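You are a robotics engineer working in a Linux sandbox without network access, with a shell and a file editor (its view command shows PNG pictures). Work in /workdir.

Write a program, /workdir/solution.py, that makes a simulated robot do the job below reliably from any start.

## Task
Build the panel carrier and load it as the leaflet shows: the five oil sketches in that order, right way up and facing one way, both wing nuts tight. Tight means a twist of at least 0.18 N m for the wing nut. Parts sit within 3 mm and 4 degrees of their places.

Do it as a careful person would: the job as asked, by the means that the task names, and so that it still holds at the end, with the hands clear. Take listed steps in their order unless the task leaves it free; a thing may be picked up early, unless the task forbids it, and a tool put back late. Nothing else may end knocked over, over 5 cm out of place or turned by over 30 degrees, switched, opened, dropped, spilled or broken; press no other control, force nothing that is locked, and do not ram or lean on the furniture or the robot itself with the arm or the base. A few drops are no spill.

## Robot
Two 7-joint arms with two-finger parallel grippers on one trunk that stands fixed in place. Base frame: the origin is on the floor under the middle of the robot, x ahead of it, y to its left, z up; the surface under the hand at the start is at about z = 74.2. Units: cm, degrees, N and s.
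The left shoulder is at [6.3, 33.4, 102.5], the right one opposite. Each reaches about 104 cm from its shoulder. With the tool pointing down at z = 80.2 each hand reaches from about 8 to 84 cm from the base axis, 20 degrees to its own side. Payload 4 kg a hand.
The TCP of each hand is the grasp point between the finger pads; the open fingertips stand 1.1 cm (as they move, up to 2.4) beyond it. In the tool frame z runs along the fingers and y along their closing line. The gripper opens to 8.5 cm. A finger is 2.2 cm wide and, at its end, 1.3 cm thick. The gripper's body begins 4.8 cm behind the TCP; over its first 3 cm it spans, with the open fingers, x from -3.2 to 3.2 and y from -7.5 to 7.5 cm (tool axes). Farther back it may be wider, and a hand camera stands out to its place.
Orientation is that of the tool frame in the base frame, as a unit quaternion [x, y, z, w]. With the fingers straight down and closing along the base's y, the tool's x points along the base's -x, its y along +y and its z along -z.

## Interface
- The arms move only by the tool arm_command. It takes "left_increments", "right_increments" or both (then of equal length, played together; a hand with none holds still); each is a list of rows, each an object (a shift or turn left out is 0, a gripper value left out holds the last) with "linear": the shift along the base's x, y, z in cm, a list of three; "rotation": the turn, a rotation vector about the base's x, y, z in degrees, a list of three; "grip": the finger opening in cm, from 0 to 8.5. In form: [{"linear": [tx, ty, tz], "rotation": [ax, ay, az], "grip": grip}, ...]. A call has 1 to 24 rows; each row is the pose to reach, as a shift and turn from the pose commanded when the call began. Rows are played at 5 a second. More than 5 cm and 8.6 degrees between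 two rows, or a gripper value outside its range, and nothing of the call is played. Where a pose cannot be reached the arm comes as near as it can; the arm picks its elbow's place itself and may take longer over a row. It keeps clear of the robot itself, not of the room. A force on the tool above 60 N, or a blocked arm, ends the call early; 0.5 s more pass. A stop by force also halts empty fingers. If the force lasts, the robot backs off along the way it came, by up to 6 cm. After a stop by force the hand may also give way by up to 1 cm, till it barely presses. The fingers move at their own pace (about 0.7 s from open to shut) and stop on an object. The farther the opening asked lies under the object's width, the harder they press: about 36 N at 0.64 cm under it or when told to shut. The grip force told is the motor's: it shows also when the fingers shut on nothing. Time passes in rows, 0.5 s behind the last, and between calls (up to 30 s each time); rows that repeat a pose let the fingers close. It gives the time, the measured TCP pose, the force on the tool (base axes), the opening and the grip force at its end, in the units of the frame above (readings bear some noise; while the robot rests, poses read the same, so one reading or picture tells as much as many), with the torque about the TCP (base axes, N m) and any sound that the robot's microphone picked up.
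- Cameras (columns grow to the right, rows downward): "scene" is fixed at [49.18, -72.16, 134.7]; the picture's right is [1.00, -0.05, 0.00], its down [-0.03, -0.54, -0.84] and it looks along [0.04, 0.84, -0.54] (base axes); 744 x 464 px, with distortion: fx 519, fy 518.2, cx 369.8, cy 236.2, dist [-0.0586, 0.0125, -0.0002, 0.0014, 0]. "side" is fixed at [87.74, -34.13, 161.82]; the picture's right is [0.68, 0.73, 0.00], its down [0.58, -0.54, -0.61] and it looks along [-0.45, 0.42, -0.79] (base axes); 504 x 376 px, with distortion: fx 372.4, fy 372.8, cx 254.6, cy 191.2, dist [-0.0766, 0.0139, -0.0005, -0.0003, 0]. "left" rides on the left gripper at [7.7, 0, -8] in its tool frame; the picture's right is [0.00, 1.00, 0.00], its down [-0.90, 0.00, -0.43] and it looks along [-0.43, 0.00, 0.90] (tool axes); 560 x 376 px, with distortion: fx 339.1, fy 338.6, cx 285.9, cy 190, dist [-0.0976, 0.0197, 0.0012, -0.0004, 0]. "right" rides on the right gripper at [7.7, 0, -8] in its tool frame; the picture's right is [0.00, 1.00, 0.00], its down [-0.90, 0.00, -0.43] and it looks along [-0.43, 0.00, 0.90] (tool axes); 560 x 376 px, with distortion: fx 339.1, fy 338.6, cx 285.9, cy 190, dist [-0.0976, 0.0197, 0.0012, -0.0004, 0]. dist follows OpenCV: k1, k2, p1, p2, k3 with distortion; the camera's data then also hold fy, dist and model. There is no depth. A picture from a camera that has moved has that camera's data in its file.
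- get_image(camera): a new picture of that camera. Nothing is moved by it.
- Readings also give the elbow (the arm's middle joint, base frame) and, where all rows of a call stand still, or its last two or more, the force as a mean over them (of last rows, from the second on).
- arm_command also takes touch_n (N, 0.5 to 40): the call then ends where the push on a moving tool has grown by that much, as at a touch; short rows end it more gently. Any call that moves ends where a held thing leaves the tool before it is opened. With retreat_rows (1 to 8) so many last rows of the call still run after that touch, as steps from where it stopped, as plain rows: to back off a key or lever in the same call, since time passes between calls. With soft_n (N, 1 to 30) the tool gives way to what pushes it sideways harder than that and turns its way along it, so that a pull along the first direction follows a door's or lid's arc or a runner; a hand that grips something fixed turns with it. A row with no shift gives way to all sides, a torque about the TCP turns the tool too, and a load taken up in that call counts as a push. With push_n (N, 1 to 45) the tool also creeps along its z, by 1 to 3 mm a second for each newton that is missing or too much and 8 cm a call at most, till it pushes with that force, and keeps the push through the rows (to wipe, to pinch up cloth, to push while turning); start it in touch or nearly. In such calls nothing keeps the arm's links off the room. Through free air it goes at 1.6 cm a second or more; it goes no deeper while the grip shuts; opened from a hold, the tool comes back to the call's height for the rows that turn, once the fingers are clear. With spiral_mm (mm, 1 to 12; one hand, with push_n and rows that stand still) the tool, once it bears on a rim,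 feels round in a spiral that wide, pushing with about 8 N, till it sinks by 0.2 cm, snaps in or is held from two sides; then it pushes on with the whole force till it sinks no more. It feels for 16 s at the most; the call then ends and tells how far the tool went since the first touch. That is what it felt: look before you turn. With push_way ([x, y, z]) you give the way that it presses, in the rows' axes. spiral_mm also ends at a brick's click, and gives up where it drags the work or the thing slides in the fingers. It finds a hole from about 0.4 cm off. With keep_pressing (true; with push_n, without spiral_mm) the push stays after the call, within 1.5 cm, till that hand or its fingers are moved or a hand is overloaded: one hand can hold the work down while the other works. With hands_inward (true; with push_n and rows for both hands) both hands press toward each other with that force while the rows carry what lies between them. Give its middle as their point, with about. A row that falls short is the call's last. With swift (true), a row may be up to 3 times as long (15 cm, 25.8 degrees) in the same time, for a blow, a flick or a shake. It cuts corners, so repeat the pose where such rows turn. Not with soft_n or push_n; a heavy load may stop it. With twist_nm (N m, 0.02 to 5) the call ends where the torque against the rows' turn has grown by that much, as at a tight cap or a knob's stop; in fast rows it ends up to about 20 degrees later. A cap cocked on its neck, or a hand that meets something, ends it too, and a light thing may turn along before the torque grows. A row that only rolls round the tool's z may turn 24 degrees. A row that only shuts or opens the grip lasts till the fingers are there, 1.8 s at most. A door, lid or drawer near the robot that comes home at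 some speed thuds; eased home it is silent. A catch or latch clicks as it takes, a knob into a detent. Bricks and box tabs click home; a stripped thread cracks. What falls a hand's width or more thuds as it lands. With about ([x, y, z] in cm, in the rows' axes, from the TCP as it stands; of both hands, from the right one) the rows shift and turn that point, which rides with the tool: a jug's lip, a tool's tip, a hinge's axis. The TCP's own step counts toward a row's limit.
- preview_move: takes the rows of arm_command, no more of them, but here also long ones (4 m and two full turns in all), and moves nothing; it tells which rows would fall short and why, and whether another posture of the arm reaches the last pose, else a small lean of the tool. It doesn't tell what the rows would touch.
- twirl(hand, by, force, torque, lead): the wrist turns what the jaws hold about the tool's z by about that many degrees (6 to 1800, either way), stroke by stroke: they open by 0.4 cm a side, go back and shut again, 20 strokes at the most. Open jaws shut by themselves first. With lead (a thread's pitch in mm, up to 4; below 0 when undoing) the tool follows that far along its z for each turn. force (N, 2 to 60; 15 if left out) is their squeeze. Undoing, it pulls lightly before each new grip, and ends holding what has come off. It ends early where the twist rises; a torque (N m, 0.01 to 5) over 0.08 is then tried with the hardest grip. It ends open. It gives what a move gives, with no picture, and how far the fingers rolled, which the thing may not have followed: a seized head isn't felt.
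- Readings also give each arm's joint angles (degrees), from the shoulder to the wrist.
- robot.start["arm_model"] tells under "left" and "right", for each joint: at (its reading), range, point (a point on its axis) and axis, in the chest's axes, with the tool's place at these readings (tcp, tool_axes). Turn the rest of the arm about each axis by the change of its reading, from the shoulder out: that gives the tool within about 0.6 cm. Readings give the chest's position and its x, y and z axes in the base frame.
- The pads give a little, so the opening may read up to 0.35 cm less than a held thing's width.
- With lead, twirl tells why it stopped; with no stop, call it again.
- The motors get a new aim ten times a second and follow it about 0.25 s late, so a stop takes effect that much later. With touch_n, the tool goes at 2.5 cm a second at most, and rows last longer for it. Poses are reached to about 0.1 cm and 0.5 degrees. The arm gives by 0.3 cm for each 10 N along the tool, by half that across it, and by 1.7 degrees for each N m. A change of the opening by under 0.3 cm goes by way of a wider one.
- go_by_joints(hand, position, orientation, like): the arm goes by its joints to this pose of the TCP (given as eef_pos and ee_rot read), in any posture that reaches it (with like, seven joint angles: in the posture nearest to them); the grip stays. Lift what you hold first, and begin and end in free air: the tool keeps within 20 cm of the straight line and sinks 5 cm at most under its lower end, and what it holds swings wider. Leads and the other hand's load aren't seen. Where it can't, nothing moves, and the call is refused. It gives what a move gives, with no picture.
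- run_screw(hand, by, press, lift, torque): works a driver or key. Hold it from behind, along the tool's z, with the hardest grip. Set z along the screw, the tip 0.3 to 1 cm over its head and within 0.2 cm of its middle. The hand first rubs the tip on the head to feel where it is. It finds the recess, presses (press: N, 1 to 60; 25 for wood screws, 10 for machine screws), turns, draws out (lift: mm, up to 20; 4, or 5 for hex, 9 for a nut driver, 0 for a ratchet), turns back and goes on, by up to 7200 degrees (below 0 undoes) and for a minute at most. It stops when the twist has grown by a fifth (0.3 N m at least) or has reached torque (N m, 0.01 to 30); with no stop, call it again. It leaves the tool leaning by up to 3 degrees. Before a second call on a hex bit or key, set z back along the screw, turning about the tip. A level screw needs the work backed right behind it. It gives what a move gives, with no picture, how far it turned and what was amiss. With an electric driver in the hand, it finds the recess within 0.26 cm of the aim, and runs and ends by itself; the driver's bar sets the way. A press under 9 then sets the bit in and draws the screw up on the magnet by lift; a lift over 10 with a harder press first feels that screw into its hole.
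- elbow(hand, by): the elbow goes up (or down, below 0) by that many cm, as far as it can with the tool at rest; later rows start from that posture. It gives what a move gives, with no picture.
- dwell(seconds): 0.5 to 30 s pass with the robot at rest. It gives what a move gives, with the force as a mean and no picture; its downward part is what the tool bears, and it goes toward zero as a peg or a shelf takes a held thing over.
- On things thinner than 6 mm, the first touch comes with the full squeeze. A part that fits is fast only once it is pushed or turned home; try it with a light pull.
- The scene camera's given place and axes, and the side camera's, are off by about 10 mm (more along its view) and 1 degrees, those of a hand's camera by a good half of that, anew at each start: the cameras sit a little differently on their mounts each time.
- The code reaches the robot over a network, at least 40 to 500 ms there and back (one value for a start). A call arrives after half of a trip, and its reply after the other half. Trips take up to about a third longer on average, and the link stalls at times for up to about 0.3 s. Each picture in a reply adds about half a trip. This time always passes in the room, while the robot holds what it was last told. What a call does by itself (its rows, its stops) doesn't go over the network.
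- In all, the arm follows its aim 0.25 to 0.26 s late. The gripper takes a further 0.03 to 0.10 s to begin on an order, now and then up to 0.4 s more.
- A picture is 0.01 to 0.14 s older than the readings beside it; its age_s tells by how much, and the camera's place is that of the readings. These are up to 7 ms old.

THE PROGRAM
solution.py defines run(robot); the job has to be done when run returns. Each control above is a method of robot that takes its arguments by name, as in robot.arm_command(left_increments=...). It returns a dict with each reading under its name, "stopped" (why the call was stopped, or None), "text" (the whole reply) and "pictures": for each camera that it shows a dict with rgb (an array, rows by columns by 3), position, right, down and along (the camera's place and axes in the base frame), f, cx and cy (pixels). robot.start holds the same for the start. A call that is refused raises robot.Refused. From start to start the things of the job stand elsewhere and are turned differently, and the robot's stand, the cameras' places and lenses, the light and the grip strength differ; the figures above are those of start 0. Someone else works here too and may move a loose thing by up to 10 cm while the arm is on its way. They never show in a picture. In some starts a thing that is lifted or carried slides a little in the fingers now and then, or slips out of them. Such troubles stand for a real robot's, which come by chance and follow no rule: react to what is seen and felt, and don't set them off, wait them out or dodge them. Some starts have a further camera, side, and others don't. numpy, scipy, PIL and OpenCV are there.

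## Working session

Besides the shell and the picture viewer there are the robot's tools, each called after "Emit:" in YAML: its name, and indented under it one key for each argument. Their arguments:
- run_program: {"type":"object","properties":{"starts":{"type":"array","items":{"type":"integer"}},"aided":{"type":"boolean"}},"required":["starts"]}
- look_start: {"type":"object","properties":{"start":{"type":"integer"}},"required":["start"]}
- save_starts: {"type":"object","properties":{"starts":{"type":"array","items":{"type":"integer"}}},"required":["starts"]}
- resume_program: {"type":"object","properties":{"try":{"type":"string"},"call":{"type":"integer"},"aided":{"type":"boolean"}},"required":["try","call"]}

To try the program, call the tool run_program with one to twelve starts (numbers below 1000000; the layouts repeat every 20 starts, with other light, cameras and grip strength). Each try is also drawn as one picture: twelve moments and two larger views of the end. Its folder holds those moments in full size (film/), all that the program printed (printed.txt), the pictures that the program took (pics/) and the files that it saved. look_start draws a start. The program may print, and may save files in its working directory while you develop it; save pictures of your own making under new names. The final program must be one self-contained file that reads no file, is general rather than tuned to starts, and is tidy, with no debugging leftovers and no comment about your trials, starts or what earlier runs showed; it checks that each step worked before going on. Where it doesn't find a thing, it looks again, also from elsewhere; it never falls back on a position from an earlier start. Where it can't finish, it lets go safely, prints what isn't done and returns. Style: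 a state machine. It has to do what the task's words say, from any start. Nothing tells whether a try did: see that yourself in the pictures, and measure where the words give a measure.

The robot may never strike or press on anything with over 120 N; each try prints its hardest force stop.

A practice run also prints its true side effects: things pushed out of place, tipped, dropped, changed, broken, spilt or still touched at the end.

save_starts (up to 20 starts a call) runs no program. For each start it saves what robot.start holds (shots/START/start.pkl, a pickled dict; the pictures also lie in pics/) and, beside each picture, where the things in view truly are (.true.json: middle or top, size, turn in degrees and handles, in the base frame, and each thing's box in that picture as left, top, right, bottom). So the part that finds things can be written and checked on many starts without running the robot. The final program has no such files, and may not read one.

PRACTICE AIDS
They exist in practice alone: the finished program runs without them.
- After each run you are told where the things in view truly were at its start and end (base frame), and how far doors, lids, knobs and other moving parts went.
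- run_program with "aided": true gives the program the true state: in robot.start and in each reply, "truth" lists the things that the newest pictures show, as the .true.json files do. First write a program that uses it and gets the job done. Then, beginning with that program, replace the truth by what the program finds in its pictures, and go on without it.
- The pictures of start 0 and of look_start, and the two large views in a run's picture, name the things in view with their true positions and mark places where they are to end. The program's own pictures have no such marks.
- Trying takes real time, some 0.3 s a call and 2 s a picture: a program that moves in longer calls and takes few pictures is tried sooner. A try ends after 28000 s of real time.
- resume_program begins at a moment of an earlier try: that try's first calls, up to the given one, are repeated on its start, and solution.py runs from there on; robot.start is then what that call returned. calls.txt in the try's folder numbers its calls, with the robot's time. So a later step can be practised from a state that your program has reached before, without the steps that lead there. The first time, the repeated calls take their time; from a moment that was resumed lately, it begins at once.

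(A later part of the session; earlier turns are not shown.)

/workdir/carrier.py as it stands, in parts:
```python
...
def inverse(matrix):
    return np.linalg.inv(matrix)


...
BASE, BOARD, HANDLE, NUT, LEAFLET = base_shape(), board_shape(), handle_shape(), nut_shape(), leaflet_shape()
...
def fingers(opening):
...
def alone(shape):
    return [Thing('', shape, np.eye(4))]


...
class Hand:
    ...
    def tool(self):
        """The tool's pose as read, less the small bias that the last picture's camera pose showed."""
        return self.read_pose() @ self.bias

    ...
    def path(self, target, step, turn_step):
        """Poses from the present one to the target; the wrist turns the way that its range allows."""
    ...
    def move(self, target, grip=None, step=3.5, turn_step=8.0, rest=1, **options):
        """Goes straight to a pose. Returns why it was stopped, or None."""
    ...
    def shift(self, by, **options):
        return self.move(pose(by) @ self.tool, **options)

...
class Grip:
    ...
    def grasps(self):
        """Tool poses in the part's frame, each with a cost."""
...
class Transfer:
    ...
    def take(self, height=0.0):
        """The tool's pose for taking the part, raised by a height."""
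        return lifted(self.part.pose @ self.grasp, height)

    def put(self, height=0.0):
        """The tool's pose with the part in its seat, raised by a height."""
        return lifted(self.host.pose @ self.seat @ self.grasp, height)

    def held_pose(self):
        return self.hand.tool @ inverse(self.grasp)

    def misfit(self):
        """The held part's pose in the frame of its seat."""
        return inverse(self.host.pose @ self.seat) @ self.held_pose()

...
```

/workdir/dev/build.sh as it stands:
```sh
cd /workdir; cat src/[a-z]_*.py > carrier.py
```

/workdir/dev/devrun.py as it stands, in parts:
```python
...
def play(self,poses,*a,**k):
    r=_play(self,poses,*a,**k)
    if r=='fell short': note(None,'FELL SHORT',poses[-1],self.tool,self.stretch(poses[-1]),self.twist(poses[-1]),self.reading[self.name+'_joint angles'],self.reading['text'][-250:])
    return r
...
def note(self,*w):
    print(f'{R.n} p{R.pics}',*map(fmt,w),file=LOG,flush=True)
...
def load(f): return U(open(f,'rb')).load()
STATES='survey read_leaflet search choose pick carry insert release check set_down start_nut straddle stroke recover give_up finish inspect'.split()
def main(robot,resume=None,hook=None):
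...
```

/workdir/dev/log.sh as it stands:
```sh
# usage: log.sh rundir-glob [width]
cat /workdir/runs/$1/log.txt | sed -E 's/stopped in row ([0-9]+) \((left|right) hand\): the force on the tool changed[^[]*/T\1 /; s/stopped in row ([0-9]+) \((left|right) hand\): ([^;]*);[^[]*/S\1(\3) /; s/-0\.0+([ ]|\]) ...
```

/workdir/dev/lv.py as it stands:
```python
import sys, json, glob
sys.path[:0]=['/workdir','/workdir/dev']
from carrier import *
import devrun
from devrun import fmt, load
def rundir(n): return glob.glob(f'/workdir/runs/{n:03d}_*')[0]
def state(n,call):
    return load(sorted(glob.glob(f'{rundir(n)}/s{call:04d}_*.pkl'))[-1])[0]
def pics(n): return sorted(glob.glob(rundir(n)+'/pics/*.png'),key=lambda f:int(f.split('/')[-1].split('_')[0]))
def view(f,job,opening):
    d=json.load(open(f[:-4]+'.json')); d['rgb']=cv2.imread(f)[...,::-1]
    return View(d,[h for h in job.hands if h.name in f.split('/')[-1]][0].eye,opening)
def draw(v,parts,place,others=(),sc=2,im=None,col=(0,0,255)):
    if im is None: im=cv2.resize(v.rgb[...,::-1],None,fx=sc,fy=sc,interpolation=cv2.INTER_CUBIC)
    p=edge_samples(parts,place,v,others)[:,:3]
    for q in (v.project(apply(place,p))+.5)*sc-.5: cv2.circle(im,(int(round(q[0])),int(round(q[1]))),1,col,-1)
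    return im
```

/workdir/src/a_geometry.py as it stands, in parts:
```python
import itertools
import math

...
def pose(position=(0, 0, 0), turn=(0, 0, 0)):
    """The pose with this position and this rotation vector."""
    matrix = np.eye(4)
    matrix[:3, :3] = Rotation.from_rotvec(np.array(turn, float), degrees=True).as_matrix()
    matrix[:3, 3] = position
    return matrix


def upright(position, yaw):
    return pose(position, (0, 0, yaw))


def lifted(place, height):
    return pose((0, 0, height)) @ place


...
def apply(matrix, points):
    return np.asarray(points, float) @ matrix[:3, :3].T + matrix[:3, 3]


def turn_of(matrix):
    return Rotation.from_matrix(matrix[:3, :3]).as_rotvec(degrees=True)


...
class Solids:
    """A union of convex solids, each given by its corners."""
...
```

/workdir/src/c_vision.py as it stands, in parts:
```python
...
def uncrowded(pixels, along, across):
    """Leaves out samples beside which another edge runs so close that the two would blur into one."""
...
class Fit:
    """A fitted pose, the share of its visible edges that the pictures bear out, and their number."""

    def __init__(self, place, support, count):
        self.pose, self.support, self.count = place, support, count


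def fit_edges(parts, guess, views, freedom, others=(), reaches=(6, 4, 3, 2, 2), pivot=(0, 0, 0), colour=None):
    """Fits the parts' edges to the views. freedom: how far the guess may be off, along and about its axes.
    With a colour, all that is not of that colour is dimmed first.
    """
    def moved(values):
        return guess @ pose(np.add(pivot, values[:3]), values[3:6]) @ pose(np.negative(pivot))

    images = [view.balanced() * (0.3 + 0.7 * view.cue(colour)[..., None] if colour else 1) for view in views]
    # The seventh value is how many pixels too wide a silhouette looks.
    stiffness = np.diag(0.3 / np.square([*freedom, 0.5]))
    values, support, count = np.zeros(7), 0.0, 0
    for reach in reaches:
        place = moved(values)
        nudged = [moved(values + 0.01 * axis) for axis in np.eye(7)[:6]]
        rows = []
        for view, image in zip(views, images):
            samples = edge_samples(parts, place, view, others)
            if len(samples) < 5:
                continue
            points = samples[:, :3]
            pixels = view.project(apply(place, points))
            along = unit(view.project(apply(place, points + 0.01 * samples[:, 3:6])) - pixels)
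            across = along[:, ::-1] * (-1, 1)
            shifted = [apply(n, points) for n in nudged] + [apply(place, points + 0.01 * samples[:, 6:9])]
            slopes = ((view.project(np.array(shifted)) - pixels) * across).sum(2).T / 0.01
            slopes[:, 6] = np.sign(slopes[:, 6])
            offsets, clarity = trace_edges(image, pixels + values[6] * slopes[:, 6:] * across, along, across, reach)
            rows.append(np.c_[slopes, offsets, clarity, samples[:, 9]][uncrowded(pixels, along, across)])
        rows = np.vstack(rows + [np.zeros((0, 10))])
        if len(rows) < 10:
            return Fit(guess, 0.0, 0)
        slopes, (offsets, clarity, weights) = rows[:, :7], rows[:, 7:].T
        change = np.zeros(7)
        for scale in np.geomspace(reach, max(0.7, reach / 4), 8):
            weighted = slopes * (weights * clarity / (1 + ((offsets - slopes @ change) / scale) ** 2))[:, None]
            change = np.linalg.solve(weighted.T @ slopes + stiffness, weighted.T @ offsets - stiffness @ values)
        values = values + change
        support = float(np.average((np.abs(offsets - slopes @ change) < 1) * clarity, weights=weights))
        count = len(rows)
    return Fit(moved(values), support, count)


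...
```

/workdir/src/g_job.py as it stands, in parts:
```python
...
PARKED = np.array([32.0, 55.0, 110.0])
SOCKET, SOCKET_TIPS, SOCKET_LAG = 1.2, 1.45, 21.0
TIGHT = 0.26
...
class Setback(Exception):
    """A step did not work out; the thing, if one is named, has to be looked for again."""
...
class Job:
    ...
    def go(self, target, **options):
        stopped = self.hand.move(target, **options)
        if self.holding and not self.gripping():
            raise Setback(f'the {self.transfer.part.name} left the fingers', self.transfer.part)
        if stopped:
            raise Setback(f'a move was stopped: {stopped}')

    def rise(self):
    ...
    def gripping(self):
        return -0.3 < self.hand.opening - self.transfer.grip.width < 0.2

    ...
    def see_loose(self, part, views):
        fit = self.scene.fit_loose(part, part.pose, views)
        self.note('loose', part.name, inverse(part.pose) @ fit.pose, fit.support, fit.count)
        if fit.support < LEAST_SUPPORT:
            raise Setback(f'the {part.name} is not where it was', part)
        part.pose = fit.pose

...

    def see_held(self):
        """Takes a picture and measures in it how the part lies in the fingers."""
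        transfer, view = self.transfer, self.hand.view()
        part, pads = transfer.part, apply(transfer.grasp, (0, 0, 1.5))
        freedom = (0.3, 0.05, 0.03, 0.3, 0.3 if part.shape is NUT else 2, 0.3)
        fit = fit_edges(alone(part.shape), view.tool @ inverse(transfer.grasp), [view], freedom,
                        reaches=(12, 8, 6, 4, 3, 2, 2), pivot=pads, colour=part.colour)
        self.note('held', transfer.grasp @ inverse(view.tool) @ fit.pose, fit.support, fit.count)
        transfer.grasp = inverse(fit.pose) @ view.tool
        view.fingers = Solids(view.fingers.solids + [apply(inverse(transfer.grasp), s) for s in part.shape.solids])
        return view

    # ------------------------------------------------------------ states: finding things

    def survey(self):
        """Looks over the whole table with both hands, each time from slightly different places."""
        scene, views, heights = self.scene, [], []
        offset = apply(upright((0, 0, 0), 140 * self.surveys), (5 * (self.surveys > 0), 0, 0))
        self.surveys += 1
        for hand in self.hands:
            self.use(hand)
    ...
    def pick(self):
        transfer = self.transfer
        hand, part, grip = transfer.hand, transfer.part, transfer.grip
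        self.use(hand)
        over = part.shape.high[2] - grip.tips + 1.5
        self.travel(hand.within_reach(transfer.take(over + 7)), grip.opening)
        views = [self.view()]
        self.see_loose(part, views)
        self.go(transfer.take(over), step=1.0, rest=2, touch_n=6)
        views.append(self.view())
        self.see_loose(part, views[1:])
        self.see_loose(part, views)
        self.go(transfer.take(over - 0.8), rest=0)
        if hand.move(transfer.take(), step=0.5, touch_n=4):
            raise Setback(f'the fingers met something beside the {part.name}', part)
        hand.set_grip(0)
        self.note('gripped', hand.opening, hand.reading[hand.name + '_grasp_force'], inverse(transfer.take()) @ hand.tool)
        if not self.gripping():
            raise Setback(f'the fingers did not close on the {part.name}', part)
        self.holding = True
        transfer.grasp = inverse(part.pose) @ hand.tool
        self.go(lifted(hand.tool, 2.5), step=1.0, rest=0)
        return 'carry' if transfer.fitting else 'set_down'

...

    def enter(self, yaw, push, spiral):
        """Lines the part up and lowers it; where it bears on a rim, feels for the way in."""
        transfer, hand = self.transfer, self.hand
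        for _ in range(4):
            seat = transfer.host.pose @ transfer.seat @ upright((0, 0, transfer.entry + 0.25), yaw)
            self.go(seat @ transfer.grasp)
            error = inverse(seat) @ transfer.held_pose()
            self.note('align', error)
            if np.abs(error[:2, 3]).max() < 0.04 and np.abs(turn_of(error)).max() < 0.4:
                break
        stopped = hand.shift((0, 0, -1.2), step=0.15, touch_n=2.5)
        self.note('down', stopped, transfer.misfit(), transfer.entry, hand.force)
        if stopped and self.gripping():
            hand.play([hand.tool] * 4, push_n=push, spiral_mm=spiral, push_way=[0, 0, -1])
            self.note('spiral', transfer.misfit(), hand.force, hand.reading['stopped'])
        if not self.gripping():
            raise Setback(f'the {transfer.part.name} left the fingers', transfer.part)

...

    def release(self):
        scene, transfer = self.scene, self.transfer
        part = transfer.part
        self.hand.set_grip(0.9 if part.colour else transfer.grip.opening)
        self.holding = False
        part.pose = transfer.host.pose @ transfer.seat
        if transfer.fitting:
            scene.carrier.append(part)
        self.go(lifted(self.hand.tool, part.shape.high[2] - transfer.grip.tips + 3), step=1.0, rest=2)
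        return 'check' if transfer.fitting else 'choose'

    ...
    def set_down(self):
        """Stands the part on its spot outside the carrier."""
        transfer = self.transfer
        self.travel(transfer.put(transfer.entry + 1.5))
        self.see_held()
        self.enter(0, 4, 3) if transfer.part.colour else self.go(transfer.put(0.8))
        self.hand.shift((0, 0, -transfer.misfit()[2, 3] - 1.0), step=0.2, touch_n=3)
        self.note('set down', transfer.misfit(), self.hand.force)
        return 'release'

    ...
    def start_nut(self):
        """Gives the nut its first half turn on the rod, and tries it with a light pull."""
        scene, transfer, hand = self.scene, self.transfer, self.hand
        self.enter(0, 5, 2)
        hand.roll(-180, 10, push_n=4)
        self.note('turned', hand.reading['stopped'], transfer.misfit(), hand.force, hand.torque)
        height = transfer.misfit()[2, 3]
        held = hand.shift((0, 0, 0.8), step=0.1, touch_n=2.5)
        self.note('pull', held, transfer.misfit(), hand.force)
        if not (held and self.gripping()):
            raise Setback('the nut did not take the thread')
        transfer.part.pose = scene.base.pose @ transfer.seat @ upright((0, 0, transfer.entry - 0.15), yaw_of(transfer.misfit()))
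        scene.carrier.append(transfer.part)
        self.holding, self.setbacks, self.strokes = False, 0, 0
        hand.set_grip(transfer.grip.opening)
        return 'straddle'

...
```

View /workdir/view/a.png

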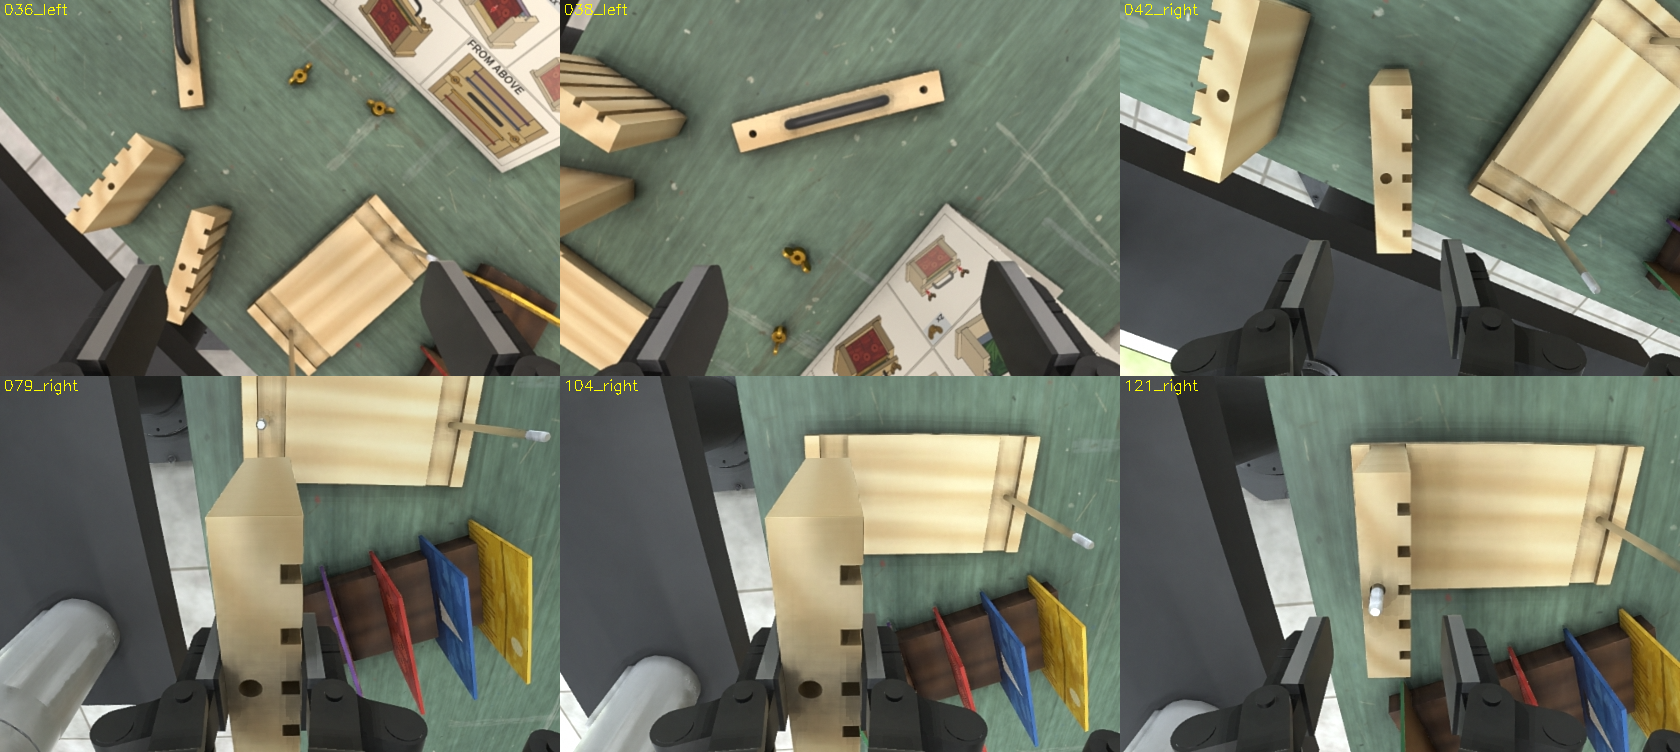

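```bash
cd /workdir; df -h . | tail -1; ls runs/018_start1/pics | wc -l; sh dev/log.sh 018_start1 150 | grep -v align | sed -n '146,235p' | grep -v '=='
```

```text
/dev/vda        252G  2.1G   80G   3% /
142
215 p50 down T4 [0.15 0.05 10.40 | 0.4 -0.2 0.3] 10.36 [0.7 0.4 0.9]
216 p50 spiral [0.48 -0.04 8.24 | -0.5 -7.4 0.4] [-0.75  1.63  4.02] S4(it sank and bears again, or is held from two sides) 
217 p50 home T4 [0.41 -0.02 7.71 | -0.2 -7.6 0.5] [-0.5 -0.3 -1.4]
219 p50 home T5 [0.43 -0.11 6.78 | -0.4 -7.8 1.4] [ 0.1  0.4 -0.7]
221 p50 home T5 [0.36 0.06 5.82 | -0.2 -7.6 -0.5] [0.1 0.2 0.1]
223 p50 home T4 [0.44 -0.11 5.33 | -0.9 -7.6 1.8] [-2.8 -0.2  0.3]
225 p50 home T3 [0.46 -0.02 5.21 | -0.4 -7.6 -1.7] [0.2 0.6 0.4]
225 p50 SETBACK insert the red did not go home
228 p51 held [0.94 -0.03 0.25 | -0.2 -6.8 0.1] 0.38 132
228 p51 carrier [0.01 -0.02 -0.02 | 0 0 -0.4] 0.78 1074
232 p52 held [-0.02 -0.01 -0.03 | 0 1.1 0] 0.59 130
232 p52 carrier [0 -0.02 0 | 0 0 0.1] 0.80 1808
237 p52 down None [0.06 0.04 9.33 | 0.1 0 0] 10.36 [ 0.6  0.4 -1.2]
238 p52 home T8 [-0.06 0.02 6.71 | 0.2 -0.3 0.1] [-0.3  0.1 -1. ]
240 p52 home T4 [0 0.01 6.20 | 0.2 -0.5 1.2] [ 0.  -0.4 -0.9]
242 p52 home T5 [-0.34 0.05 5.10 | 0.2 -0.2 -0.3] [ 0.  -0.4 -0.1]
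244 p52 home T4 [-0.31 0.17 4.71 | 0.5 -0.6 2.8] [-0.5  1.7  0.8]
246 p52 home T3 [-0.21 0.07 4.43 | 0.3 -0.4 -1.4] [-0.5 -0.2  0.8]
246 p52 SETBACK insert the red did not go home
249 p53 held [0.70 0 0.08 | 0.1 -2.6 -0.2] 0.77 128
249 p53 carrier [-0.01 -0.02 -0.01 | 0 0 0] 0.76 1178
253 p54 held [-0.05 0.04 -0.01 | 0.2 0.2 0.2] 0.76 128
253 p54 carrier [0.01 0.01 0.02 | 0 0 0.0] 0.80 1866
258 p54 down None [-0.12 -0.01 9.34 | -0.3 -0.1 0.4] 10.36 [0.3 0.1 0.7]
259 p54 home T13 [-0.30 0.11 4.22 | 0.4 -0.2 0.5] [ 0.1 -2.   1.1]
261 p54 home T3 [-0.30 0.14 4.23 | 0.4 -0.3 1.6] [-1.1  0.3  0.6]
263 p54 home T3 [-0.32 0.06 4.22 | 0.1 -0.1 -0.2] [-0.8 -0.7  1.8]
265 p54 home T3 [-0.33 0.04 4.22 | 0.1 0 2.3] [-0.3  0.6  1.7]
267 p54 home T3 [-0.23 0.02 4.24 | 0.3 -0.2 -0.9] [-1.4 -0.1 -0.6]
267 p54 SETBACK insert the red did not go home
270 p55 held [0.24 0.01 0.05 | 0 -1.5 0.1] 0.74 42
270 p55 carrier [0 -0.02 -0.02 | 0 0 0] 0.75 1190
273 p56 held [0.26 0.01 0.05 | 0 -1.6 0] 0.82 42
273 p56 carrier [0 0 0.01 | 0 0 0.1] 0.79 1880
278 p56 down None [0.06 0.04 9.37 | 0.1 -0.2 -0.7] 10.36 [ 0.3  0.4 -0.6]
279 p56 home T12 [0.07 0.06 4.42 | 0.4 -0.8 -0.5] [-1.5 -1.1 -0.4]
281 p56 home T6 [-0.21 0 3.04 | 0.3 -0.5 0.4] [ 0.9 -0.1  0.3]
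283 p56 home T5 [-0.16 -0.03 2.17 | 0 -0.8 -1.2] [-1.2 -1.1  0.4]
285 p56 home T4 [-0.29 0.03 1.79 | 0.3 -0.6 1.3] [0.  0.4 1.2]
287 p56 home T2 [-0.21 -0.01 1.93 | 0 -0.5 -1.6] [-1.   0.9  0.8]
287 p56 SETBACK insert the red did not go home
290 p57 held [0.16 -0.01 0.03 | 0 -1.0 -0.2] 0.39 42
290 p57 carrier [0.04 0.04 -0.01 | 0 0 -0.5] 0.75 1147
293 p58 held [0.44 -0.01 0.03 | 0 -1.1 -0.1] 0.65 40
293 p58 carrier [0.00 0.01 0.02 | 0 0 0.0] 0.75 1705
296 p58 down None [-0.05 0.04 9.46 | 0 0.0 0] 10.36 [ 0.7 -0.4 -0.8]
298 p58 home T7 [0.02 0.13 2.70 | 0.3 -0.6 0.1] [-1.2  1.4  2.1]
300 p58 home T3 [-0.09 0.08 2.59 | 0.2 -0.4 1.3] [-0.2  1.8  0.9]
302 p58 home T4 [-0.30 -0.01 1.84 | 0 -0.1 -0.8] [-0.4  1.7  1.5]
304 p58 home T3 [-0.02 -0.15 1.96 | -0.1 -0.6 1.4] [-1.2  1.7  1.1]
306 p58 home T3 [-0.12 -0.01 1.86 | 0.2 -0.5 -1.3] [-2.5  2.1  2.1]
306 p58 SETBACK insert the red did not go home
309 p59 held [0.43 -0.01 0.03 | 0 -0.9 0] 0.73 38
309 p59 carrier [0.06 0.02 -0.03 | 0 0 -0.1] 0.80 922
312 p60 held [0.17 0 0.04 | 0 -1.0 0] 0.66 38
312 p60 carrier [0.01 0.01 0.01 | 0 0 0.1] 0.83 1681
317 p60 down None [0.10 -0.04 9.33 | -0.2 -0.1 -0.3] 10.36 [-0.3  0.1  1. ]
318 p60 home T16 [0.06 0.05 2.62 | 0 -0.7 -0.3] [ 0.   0.8 -0.5]
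320 p60 home T2 [0.02 0.06 2.74 | -0.1 -0.2 0.6] [-0.5  0.5  0.3]
322 p60 home T4 [-0.02 -0.06 2.15 | -0.3 -0.1 -1.1] [-0.5 -1.2  0.7]
324 p60 home T3 [0.11 0 2.15 | -0.2 -0.6 1.5] [-1.2 -0.1  2.2]
326 p60 home T2 [0.03 0.01 2.19 | 0.2 -0.2 -1.5] [-0.8  0.2  0.7]
326 p60 SETBACK insert the red did not go home
329 p61 held [0.15 -0.01 0.03 | 0 -0.8 0] 0.76 38
329 p61 carrier [-0.04 0.05 -0.01 | 0 0.0 -0.4] 0.78 923
332 p62 held [0.18 0.01 0.04 | 0 -1.0 0] 0.70 38
332 p62 carrier [0.01 0 0.01 | 0 0 0.0] 0.80 1605
337 p62 down None [-0.04 0.09 9.41 | 0.4 0 0.6] 10.36 [0.3 0.2 0.1]
339 p62 home T3 [0.09 0.20 4.47 | 0.4 -0.1 0.7] [ 0.3 -0.2 -0.6]
341 p62 home T2 [-0.11 0.15 4.55 | 0.3 0 1.7] [ 0.  -0.1  0.4]
343 p62 home T2 [-0.11 0.14 4.53 | 0.3 0 0.1] [ 0.2 -0.6 -1.1]
```

```bash
cd /workdir; cat >> dev/lv.py <<'EOF'
def rd(tag): return glob.glob(f'/workdir/runs/{tag}')[0]
def hp(tag):
    """hand pictures of a run; index = p number in log"""
    P=sorted(glob.glob(rd(tag)+'/pics/*.png'),key=lambda f:int(f.split('/')[-1].split('_')[0]))
    n0=sum(1 for f in P[:4] if ('scene' in f or 'side' in f))+2
    return [None]+P[n0:]
def st(tag,call):
    F=sorted(glob.glob(rd(tag)+'/s[0-9]*.pkl')); F=[f for f in F if int(f.split('/')[-1][1:5])<=call]
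    return load(max(F,key=lambda f:(int(f.split('/')[-1][1:5]),os.path.getmtime(f))))[0]
import os
def mont(ims,cols,out='a',sc=1):
    ims=[cv2.resize(i,None,fx=sc,fy=sc,interpolation=cv2.INTER_AREA) for i in ims]
    H=max(i.shape[0] for i in ims);W=max(i.shape[1] for i in ims); rows=(len(ims)+cols-1)//cols
    M=np.zeros((H*rows,W*cols,3),np.uint8)
    for k,i in enumerate(ims): M[k//cols*H:k//cols*H+i.shape[0],k%cols*W:k%cols*W+i.shape[1]]=i
    cv2.imwrite(f'/workdir/view/{out}.png',M)
EOF
cd dev; cat > t2.py <<'EOF'
from lv import *
tag='018_start2'; P=hp(tag); print(len(P),P[:3]); ims=[]
for call,p in((45,18),(113,27)):
    j=st(tag,call); t=j.transfer; v=view(P[p],j,2.4)
    nominal=list(t.grip.grasps())[0 if t.grasp[0,0]<0 else 1][0]
    im=draw(v,alone(BOARD),v.tool@inverse(t.grasp)); im=draw(v,alone(BOARD),v.tool@inverse(nominal),im=im,col=(255,0,0))
    ims.append(im[:,300:850])
mont(ims,2)
EOF
python t2.py
```

```text
48 [None, '/workdir/runs/018_start2/pics/004_right.png', '/workdir/runs/018_start2/pics/006_right.png']
```

View /workdir/view/a.png

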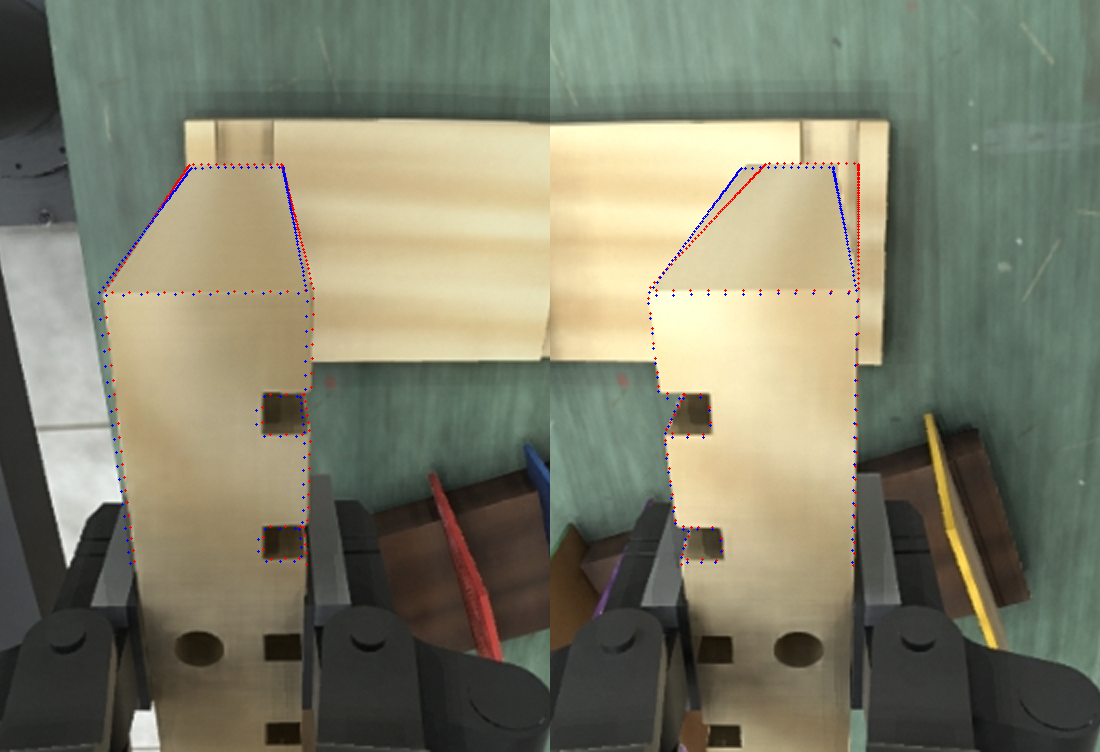

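```bash
cd /workdir; python - <<'EOF'
p='/workdir/src/c_vision.py'; s=open(p).read()
s=s.replace('''    """A fitted pose, the share of its visible edges that the pictures bear out, and their number."""

    def __init__(self, place, support, count):
        self.pose, self.support, self.count = place, support, count
''','''    """A fitted pose, with the share of its visible edges that the pictures bear out: of all, and of those across it."""

    def __init__(self, place, support=0.0, cross_support=0.0):
        self.pose, self.support, self.cross_support = place, support, cross_support
''')
s=s.replace("""    values, support, count = np.zeros(7), 0.0, 0
""","""    values = np.zeros(7)
""")
s=s.replace("""            rows.append(np.c_[slopes, offsets, clarity, samples[:, 9]][uncrowded(pixels, along, across)])
        rows = np.vstack(rows + [np.zeros((0, 10))])
        if len(rows) < 10:
            return Fit(guess, 0.0, 0)
        slopes, (offsets, clarity, weights) = rows[:, :7], rows[:, 7:].T
""","""            rows.append(np.c_[slopes, offsets, clarity, samples[:, [9, 4]]][uncrowded(pixels, along, across)])
        rows = np.vstack(rows + [np.zeros((0, 11))])
        if len(rows) < 10:
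            return Fit(guess)
        slopes, (offsets, clarity, weights, crosswise) = rows[:, :7], rows[:, 7:].T
""")
s=s.replace("""        support = float(np.average((np.abs(offsets - slopes @ change) < 1) * clarity, weights=weights))
        count = len(rows)
    return Fit(moved(values), support, count)
""","""    borne_out = (np.abs(offsets - slopes @ change) < 1) * clarity
    return Fit(moved(values), *(float(borne_out @ w / (w.sum() + 1e-6)) for w in (weights, weights * crosswise ** 2)))
""")
open(p,'w').write(s)

p='/workdir/src/g_job.py'; s=open(p).read()
s=s.replace("fit.support, fit.count","fit.support, fit.cross_support")
a=s.index("    def see_held(self):"); b=s.index("    # ------------------------------------------------------------ states: finding")
s=s[:a]+'''    def fit_held(self, view, freedom, reaches, slide=np.eye(4)):
        transfer = self.transfer
        part, pads = transfer.part, apply(transfer.grasp, (0, 0, 1.5))
        guess = view.tool @ inverse(transfer.grasp) @ pose(pads) @ slide @ pose(-pads)
        bare = copy.copy(view)
        bare.fingers = Solids(fingers(self.hand.opening))
        return fit_edges(alone(part.shape), guess, [bare], freedom, reaches=reaches, pivot=pads, colour=part.colour)

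    def measure_held(self):
        """Measures how the part has come to lie in the fingers."""
        transfer, view = self.transfer, self.view()
        fit = self.fit_held(view, (0.2, 0.05, 0.03, 0.03, 0.1 if transfer.part.shape is NUT else 0.5, 0.1), (8, 6, 4, 3, 2, 2))
        self.note('held', transfer.grasp @ inverse(view.tool) @ fit.pose, fit.support, fit.cross_support)
        transfer.grasp = inverse(fit.pose) @ view.tool

    def see_held(self):
        """Takes a picture, and sees in it that the part has not slid."""
        transfer, view = self.transfer, self.view()
        still = self.fit_held(view, (0.01, 0.005, 0.005, 0.01, 0.03, 0.01), (3, 2))
        freedom = (0.3, 0.005, 0.1, 0.01, 2, 0.01)
        slides = [pose(turn=(0, pitch, 0)) for pitch in (0, -4, 4, -8, 8)]
        fit = max((self.fit_held(view, freedom, (12, 8, 6, 4, 3, 2, 2), slide) for slide in slides), key=lambda fit: fit.support + fit.cross_support)
        self.note('still', still.support, still.cross_support, 'wide', transfer.grasp @ inverse(view.tool) @ fit.pose, fit.support, fit.cross_support)
        if fit.cross_support > still.cross_support + 0.25:
            self.note('SLID')
            transfer.grasp = inverse(fit.pose) @ view.tool
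        return view

'''+s[b:]
s=s.replace("""        transfer.grasp = inverse(part.pose) @ hand.tool
        self.go(lifted(hand.tool, 2.5), step=1.0, rest=0)
""","""        # The pads square the part up; only what lies in their plane is kept of the tool's error.
        error = inverse(transfer.take()) @ hand.tool
        transfer.grasp = transfer.grasp @ pose(error[:3, 3] * (1, 0, 1), turn_of(error) * (0, 1, 0))
        self.go(lifted(hand.tool, 2.5), step=1.0)
        self.measure_held()
""")
a=s.index("    def enter("); b=s.index("    def release(")
s=s[:a]+'''    def line_up(self, offset=(0, 0, 0), tries=3):
        """Brings the part just over its way in, off by some x, y and yaw."""
        transfer = self.transfer
        seat = transfer.host.pose @ transfer.seat @ upright((*offset[:2], transfer.entry + 0.2), offset[2])
        for _ in range(tries):
            self.hand.move(seat @ transfer.grasp, touch_n=3)
            error = inverse(seat) @ transfer.held_pose()
            self.note('align', error, self.hand.reading['stopped'])
            if np.abs(error[:2, 3]).max() < 0.05 and np.abs(turn_of(error)).max() < 0.4:
                break

    def lower(self, by, step, touch):
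        """Lowers the held part until it touches. Returns how far it then is over its seat."""
        stopped = self.hand.shift((0, 0, -by), step=step, touch_n=touch)
        self.note('lower', stopped, self.transfer.misfit(), self.hand.force, self.hand.torque)
        self.expect_held()
        return self.transfer.misfit()[2, 3]

    def feel_round(self, push, width):
        self.hand.play([self.hand.tool] * 4, push_n=push, spiral_mm=width, push_way=[0, 0, -1])
        self.note('spiral', self.hand.reading['stopped'], self.transfer.misfit(), self.hand.force)
        self.expect_held()
        return self.transfer.misfit()[2, 3]

    def insert(self):
        """Probes lightly for the way in: a hard push on one caught end would turn the part in the fingers."""
        transfer = self.transfer
        for count, offset in enumerate(PROBES):
            self.line_up(offset, 2 if count else 3)
            height = self.lower(1.1, 0.12, 2)
            if height > transfer.entry - 0.5 and transfer.part.shape is BOARD:
                height = self.feel_round(6, 3)
            if height < transfer.entry - 0.5:
                return 'seat'
        raise Setback(f'the {transfer.part.name} did not go in')

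    def seat(self):
        """Slides the part down into its seat; a board that stands on the housing's rim is wiggled in."""
        transfer, hand = self.transfer, self.hand
        for attempt in range(7):
            height = transfer.misfit()[2, 3]
            if attempt and transfer.part.shape is BOARD and height < 1:
                wiggle = [upright((0, 0.15 * math.sin(4 * angle), 0), (1 + attempt) * math.sin(angle))
                          for angle in np.linspace(0, 2 * np.pi, 22)]
                seat = lifted(transfer.host.pose @ transfer.seat, height)
                hand.play([seat @ step @ transfer.grasp for step in wiggle], push_n=5, push_way=[0, 0, -1])
                self.note('wiggle', hand.reading['stopped'], transfer.misfit(), hand.force)
                self.go(transfer.put(transfer.misfit()[2, 3] + 0.3))
            elif attempt:
                self.go(transfer.put(height + 0.2))
            if self.lower(transfer.misfit()[2, 3] + 0.6, 0.4, 3.5) < 0.25:
                return 'release'
        raise Setback(f'the {transfer.part.name} did not go home')

'''+s[b:]
s=s.replace("""        if self.holding and not self.gripping():
            raise Setback(f'the {self.transfer.part.name} left the fingers', self.transfer.part)
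        if stopped:
            raise Setback(f'a move was stopped: {stopped}')
""","""        self.expect_held()
        if stopped:
            raise Setback(f'a move was stopped: {stopped}')

    def expect_held(self):
        if self.holding and not self.gripping():
            raise Setback(f'the {self.transfer.part.name} left the fingers', self.transfer.part)
""")
s=s.replace("""        self.enter(0, 4, 3) if transfer.part.colour else self.go(transfer.put(0.8))
        self.hand.shift((0, 0, -transfer.misfit()[2, 3] - 1.0), step=0.2, touch_n=3)
        self.note('set down', transfer.misfit(), self.hand.force)
""","""        self.line_up()
        self.lower(transfer.entry + 1.0, 0.15, 3)
""")
s=s.replace("""        self.enter(0, 5, 2)
""","""        self.line_up()
        if self.lower(1.1, 0.12, 2) < transfer.entry - 0.6:
            raise Setback('the nut missed the rod', scene.base)
        self.feel_round(5, 2)
""")
s=s.replace("""        height = transfer.misfit()[2, 3]
        held = hand.shift""","""        held = hand.shift""")
s=s.replace("SOCKET, SOCKET_TIPS","""# Offsets (x, y, yaw) at which a part is tried in turn.
PROBES = [(0, 0, 0), (0, 0, 0), (0, 0.09, 0), (0, -0.09, 0), (0.12, 0, 0), (-0.12, 0, 0), (0, 0, 0.6), (0, 0, -0.6),
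          (0.1, 0.12, 0), (-0.1, -0.12, 0), (-0.1, 0.12, 0), (0.1, -0.12, 0)]
SOCKET, SOCKET_TIPS""",1)
open(p,'w').write(s)
p='/workdir/src/a_geometry.py'; s=open(p).read()
s=s.replace("import itertools\n","import copy\nimport itertools\n",1)
open(p,'w').write(s)
p='/workdir/dev/devrun.py'; s=open(p).read()
s=s.replace("insert release","insert seat release")
s=s.replace("if r=='fell short':","if r=='fell short' and 'push_n' not in k:")
open(p,'w').write(s)
EOF
sh dev/build.sh; python -c "import carrier"
```

```text
(no output)
```

Emit:
run_program:
  starts: [1,2,3,4,5,6]

```text
start 1: the program ran to its end; ended at 1056 s after 481 calls; force stops 0; side effects: none; picture: runs/019_start1/film.png
truly, at the start (base frame, cm): carrier base middle [45.4, -1.4, 81.3], turned -64.0 degrees; grooved end board middle [36.0, 27.0, 79.6], turned 64.0 degrees; grooved end board middle [36.7, 36.2, 79.6], turned -109.0 degrees; purple oil sketch middle [44.6, -23.6, 79.8], turned -99.0 degrees; blue oil sketch middle [55.7, -25.4, 79.8], turned -99.0 degrees; green oil sketch middle [39.1, -22.8, 79.8], turned -99.0 degrees; yellow oil sketch middle [61.2, -26.2, 79.8], turned -99.0 degrees; red oil sketch middle [50.2, -24.5, 79.8], turned -99.0 degrees; carrying handle middle [52.5, 31.5, 76.7], turned -90.0 degrees; wing nut middle [62.2, 14.0, 75.3], turned -51.0 degrees; wing nut middle [61.5, -13.1, 75.3], turned -37.0 degrees; slotted drying stand middle [50.2, -24.5, 75.4], turned -99.0 degrees; leaflet middle [81.7, 0.9, 87.5], turned -79.0 degrees
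truly, at the end (base frame, cm): carrier base middle [45.9, -1.5, 81.3], turned -69.0 degrees; grooved end board middle [42.9, 6.2, 80.9], turned 112.0 degrees; grooved end board middle [48.9, -9.1, 80.9], turned -69.0 degrees; purple oil sketch middle [49.7, 0.0, 81.0], turned -69.0 degrees; blue oil sketch middle [47.8, -0.8, 81.0], turned -69.0 degrees; green oil sketch middle [45.9, -1.4, 81.0], turned -69.0 degrees; yellow oil sketch middle [44.1, -2.1, 81.0], turned -69.0 degrees; red oil sketch middle [42.2, -2.8, 81.0], turned -69.0 degrees; carrying handle middle [45.9, -1.4, 88.9], turned -69.0 degrees; wing nut middle [49.0, -9.5, 88.7], turned 14.0 degrees; wing nut middle [42.7, 6.5, 88.7], turned -75.0 degrees
The carrier is built and loaded, and both nuts are tight.

start 2: the program ran to its end; ended at 368 s after 177 calls; force stops 0; side effects: none; picture: runs/019_start2/film.png
truly, at the start (base frame, cm): carrier base middle [39.4, -10.4, 81.3], turned -3.0 degrees; grooved end board middle [30.7, 4.6, 79.6], turned 117.0 degrees; grooved end board middle [31.0, 15.9, 79.6], turned -86.0 degrees; purple oil sketch middle [37.7, -32.6, 79.8], turned -74.0 degrees; blue oil sketch middle [48.5, -29.4, 79.8], turned -74.0 degrees; green oil sketch middle [32.4, -34.1, 79.8], turned -74.0 degrees; yellow oil sketch middle [53.9, -27.8, 79.8], turned -74.0 degrees; red oil sketch middle [43.1, -31.0, 79.8], turned -74.0 degrees; carrying handle middle [48.4, 27.2, 76.7], turned 52.0 degrees; wing nut middle [54.4, 12.1, 75.3], turned -4.0 degrees; wing nut middle [58.6, 2.1, 75.3], turned -65.0 degrees; slotted drying stand middle [43.1, -31.0, 75.4], turned -74.0 degrees; leaflet middle [73.6, 6.0, 87.5], turned -88.0 degrees
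truly, at the end (base frame, cm): carrier base middle [40.8, -4.0, 81.3], turned 34.0 degrees; grooved end board middle [34.0, -8.6, 81.0], turned -145.0 degrees; grooved end board middle [57.9, -14.7, 75.4], turned -16.0 degrees; purple oil sketch middle [37.7, -32.6, 79.8], turned -74.0 degrees; blue oil sketch middle [48.5, -29.4, 79.8], turned -74.0 degrees; green oil sketch middle [32.3, -34.1, 79.8], turned -74.0 degrees; yellow oil sketch middle [54.6, -30.3, 79.8], turned -74.0 degrees; red oil sketch middle [43.1, -31.0, 79.8], turned -74.0 degrees; carrying handle middle [48.4, 27.2, 76.7], turned 52.0 degrees; wing nut middle [54.4, 12.1, 75.3], turned -4.0 degrees; wing nut middle [58.6, 2.1, 75.3], turned -65.0 degrees; slotted drying stand middle [43.1, -31.0, 75.4], turned -74.0 degrees
seat: the board did not go home
carry: the carrier is not where it was
seat: the board did not go home
carry: the carrier is not where it was
carry: the board left the fingers
survey: not found: board
recover: 8.52 is not a number from 0 to 8.5
recover: 8.52 is not a number from 0 to 8.5
recover: 8.52 is not a number from 0 to 8.5
Not done: board not fitted, handle not fitted, red not fitted, yellow not fitted, green not fitted, blue not fitted, purple not fitted, nut not fitted, nut not fitted

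start 3: the program ran to its end; ended at 1046 s after 491 calls; force stops 0; side effects: none; picture: runs/019_start3/film.png
truly, at the start (base frame, cm): carrier base middle [41.2, -0.4, 81.3], turned 135.0 degrees; grooved end board middle [49.5, 19.0, 79.6], turned 82.0 degrees; grooved end board middle [35.7, 23.3, 79.6], turned -102.0 degrees; purple oil sketch middle [41.4, -38.2, 79.8], turned -60.0 degrees; blue oil sketch middle [51.1, -32.6, 79.8], turned -60.0 degrees; green oil sketch middle [36.5, -41.0, 79.8], turned -60.0 degrees; yellow oil sketch middle [55.9, -29.8, 79.8], turned -60.0 degrees; red oil sketch middle [46.2, -35.4, 79.8], turned -60.0 degrees; carrying handle middle [49.0, 33.9, 76.7], turned -5.0 degrees; wing nut middle [59.2, -6.9, 75.3], turned 158.0 degrees; wing nut middle [51.1, -14.9, 75.3], turned 176.0 degrees; slotted drying stand middle [46.2, -35.4, 75.4], turned -60.0 degrees; leaflet middle [80.3, 3.0, 87.5], turned -79.0 degrees
truly, at the end (base frame, cm): carrier base middle [41.5, -0.4, 81.3], turned 134.0 degrees; grooved end board middle [35.9, 5.6, 80.9], turned 134.0 degrees; grooved end board middle [47.2, -6.2, 80.9], turned -46.0 degrees; purple oil sketch middle [44.5, 2.4, 81.0], turned -46.0 degrees; blue oil sketch middle [43.0, 1.1, 81.0], turned -46.0 degrees; green oil sketch middle [41.6, -0.3, 81.0], turned -46.0 degrees; yellow oil sketch middle [40.2, -1.8, 81.0], turned -46.0 degrees; red oil sketch middle [38.8, -3.1, 81.0], turned -46.0 degrees; carrying handle middle [41.5, -0.3, 88.9], turned -46.0 degrees; wing nut middle [35.5, 5.8, 88.7], turned -61.0 degrees; wing nut middle [47.5, -6.6, 88.7], turned 58.0 degrees; slotted drying stand middle [46.2, -35.4, 75.4], turned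 -60.0 degrees
pick: the nut is not where it was
The carrier is built and loaded, and both nuts are tight.

start 4: the program ran to its end; ended at 930 s after 469 calls; force stops 0; side effects: none; picture: runs/019_start4/film.png
truly, at the start (base frame, cm): carrier base middle [45.1, 3.9, 81.3], turned 180.0 degrees; grooved end board middle [46.4, 22.8, 79.6], turned 63.0 degrees; grooved end board middle [49.7, 38.5, 79.6], turned -69.0 degrees; purple oil sketch middle [46.0, -26.0, 79.8], turned -94.0 degrees; blue oil sketch middle [57.2, -26.8, 79.8], turned -94.0 degrees; green oil sketch middle [40.4, -25.6, 79.8], turned -94.0 degrees; yellow oil sketch middle [62.8, -27.2, 79.8], turned -94.0 degrees; red oil sketch middle [51.6, -26.4, 79.8], turned -94.0 degrees; carrying handle middle [64.0, 31.9, 76.7], turned -91.0 degrees; wing nut middle [58.2, 16.5, 75.3], turned -58.0 degrees; wing nut middle [61.2, -9.7, 75.3], turned -42.0 degrees; slotted drying stand middle [51.6, -26.4, 75.4], turned -94.0 degrees; leaflet middle [85.2, 1.5, 87.5], turned -91.0 degrees
truly, at the end (base frame, cm): carrier base middle [45.2, 3.8, 81.3], turned 177.0 degrees; grooved end board middle [53.4, 3.3, 80.9], turned -2.0 degrees; grooved end board middle [37.0, 4.1, 80.9], turned 177.0 degrees; purple oil sketch middle [45.1, -0.3, 81.0], turned 177.0 degrees; blue oil sketch middle [45.2, 1.8, 81.0], turned 177.0 degrees; green oil sketch middle [45.1, 3.6, 81.0], turned 177.0 degrees; yellow oil sketch middle [45.2, 5.7, 81.0], turned 177.0 degrees; red oil sketch middle [45.3, 7.7, 81.0], turned 177.0 degrees; carrying handle middle [45.3, 3.7, 88.9], turned -3.0 degrees; wing nut middle [53.8, 3.4, 88.7], turned 33.0 degrees; wing nut middle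 [36.6, 4.2, 88.7], turned 112.0 degrees
The carrier is built and loaded, and both nuts are tight.

start 5: the program ran to its end; ended at 1271 s after 767 calls; force stops 0; side effects: none; picture: runs/019_start5/film.png
truly, at the start (base frame, cm): carrier base middle [37.1, 2.2, 81.3], turned -61.0 degrees; grooved end board middle [31.2, 25.3, 79.6], turned 89.0 degrees; grooved end board middle [46.2, 23.9, 79.6], turned -97.0 degrees; purple oil sketch middle [47.6, -22.6, 79.8], turned -91.0 degrees; blue oil sketch middle [58.8, -22.8, 79.8], turned -91.0 degrees; green oil sketch middle [42.0, -22.5, 79.8], turned -91.0 degrees; yellow oil sketch middle [64.4, -23.0, 79.8], turned -91.0 degrees; red oil sketch middle [53.2, -22.7, 79.8], turned -91.0 degrees; carrying handle middle [61.1, 22.7, 76.7], turned -89.0 degrees; wing nut middle [56.1, 4.5, 75.3], turned 153.0 degrees; wing nut middle [56.2, -0.4, 75.3], turned 154.0 degrees; leaflet middle [75.6, 14.0, 87.5], turned -90.0 degrees; slotted drying stand middle [53.2, -22.7, 75.4], turned -91.0 degrees
truly, at the end (base frame, cm): carrier base middle [37.5, 3.1, 81.3], turned -58.0 degrees; grooved end board middle [33.1, 10.0, 80.9], turned 122.0 degrees; grooved end board middle [41.9, -3.9, 80.9], turned -58.0 degrees; purple oil sketch middle [41.0, 5.1, 81.0], turned -58.0 degrees; blue oil sketch middle [39.3, 4.1, 81.0], turned -58.0 degrees; green oil sketch middle [37.6, 3.0, 81.0], turned -58.0 degrees; yellow oil sketch middle [35.9, 1.9, 81.0], turned -58.0 degrees; red oil sketch middle [34.2, 0.9, 81.0], turned -58.0 degrees; carrying handle middle [37.5, 3.1, 88.9], turned -58.0 degrees; wing nut middle [32.8, 10.3, 88.7], turned -153.0 degrees; wing nut middle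 [42.1, -4.2, 88.7], turned -69.0 degrees
insert: the green did not go in
seat: the green did not go home
seat: the yellow did not go home
insert: the yellow did not go in
seat: the yellow did not go home
seat: the yellow did not go home
seat: the yellow did not go home
insert: the yellow did not go in
seat: the yellow did not go home
straddle: the carrier is not where it was
The carrier is built and loaded, and both nuts are tight.

start 6: the program ran to its end; ended at 824 s after 373 calls; force stops 0; side effects: none; picture: runs/019_start6/film.png
truly, at the start (base frame, cm): carrier base middle [32.6, -14.5, 81.3], turned -96.0 degrees; grooved end board middle [33.8, 11.5, 79.6], turned 92.0 degrees; grooved end board middle [38.2, 22.1, 79.6], turned -84.0 degrees; purple oil sketch middle [34.9, -39.5, 79.8], turned -70.0 degrees; blue oil sketch middle [45.5, -35.8, 79.8], turned -70.0 degrees; green oil sketch middle [29.7, -41.4, 79.8], turned -70.0 degrees; yellow oil sketch middle [50.7, -33.9, 79.8], turned -70.0 degrees; red oil sketch middle [40.2, -37.6, 79.8], turned -70.0 degrees; carrying handle middle [60.3, 4.1, 76.7], turned -96.0 degrees; wing nut middle [48.3, -10.2, 75.3], turned 124.0 degrees; wing nut middle [53.3, -20.0, 75.3], turned -76.0 degrees; slotted drying stand middle [40.2, -37.6, 75.4], turned -70.0 degrees; leaflet middle [76.0, -7.2, 87.5], turned -92.0 degrees
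truly, at the end (base frame, cm): carrier base middle [32.6, -14.5, 81.3], turned -96.0 degrees; grooved end board middle [33.4, -6.3, 81.0], turned 84.0 degrees; grooved end board middle [31.6, -22.7, 81.0], turned -96.0 degrees; purple oil sketch middle [28.5, -14.1, 81.0], turned 84.0 degrees; blue oil sketch middle [45.6, -37.2, 76.8], turned -70.0 degrees; green oil sketch middle [29.7, -41.4, 79.8], turned -70.0 degrees; yellow oil sketch middle [50.7, -33.9, 79.8], turned -70.0 degrees; red oil sketch middle [40.1, -37.7, 79.8], turned -70.0 degrees; carrying handle middle [60.3, 4.1, 76.7], turned -96.0 degrees; wing nut middle [48.3, -10.2, 75.3], turned 124.0 degrees; wing nut middle [53.3, -20.0, 75.3], turned -76.0 degrees; slotted drying stand middle [40.2, -37.6, 75.4], turned -70.0 degrees
carry: the blue left the fingers
survey: not found: green, blue
survey: not found: blue
survey: not found: red, green, blue
survey: not found: green, blue
survey: not found: blue
survey: not found: yellow, green, blue
survey: not found: blue
survey: not found: red, blue
Not done: handle not fitted, red not fitted, yellow not fitted, green not fitted, blue not fitted, nut not fitted, nut not fitted
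```

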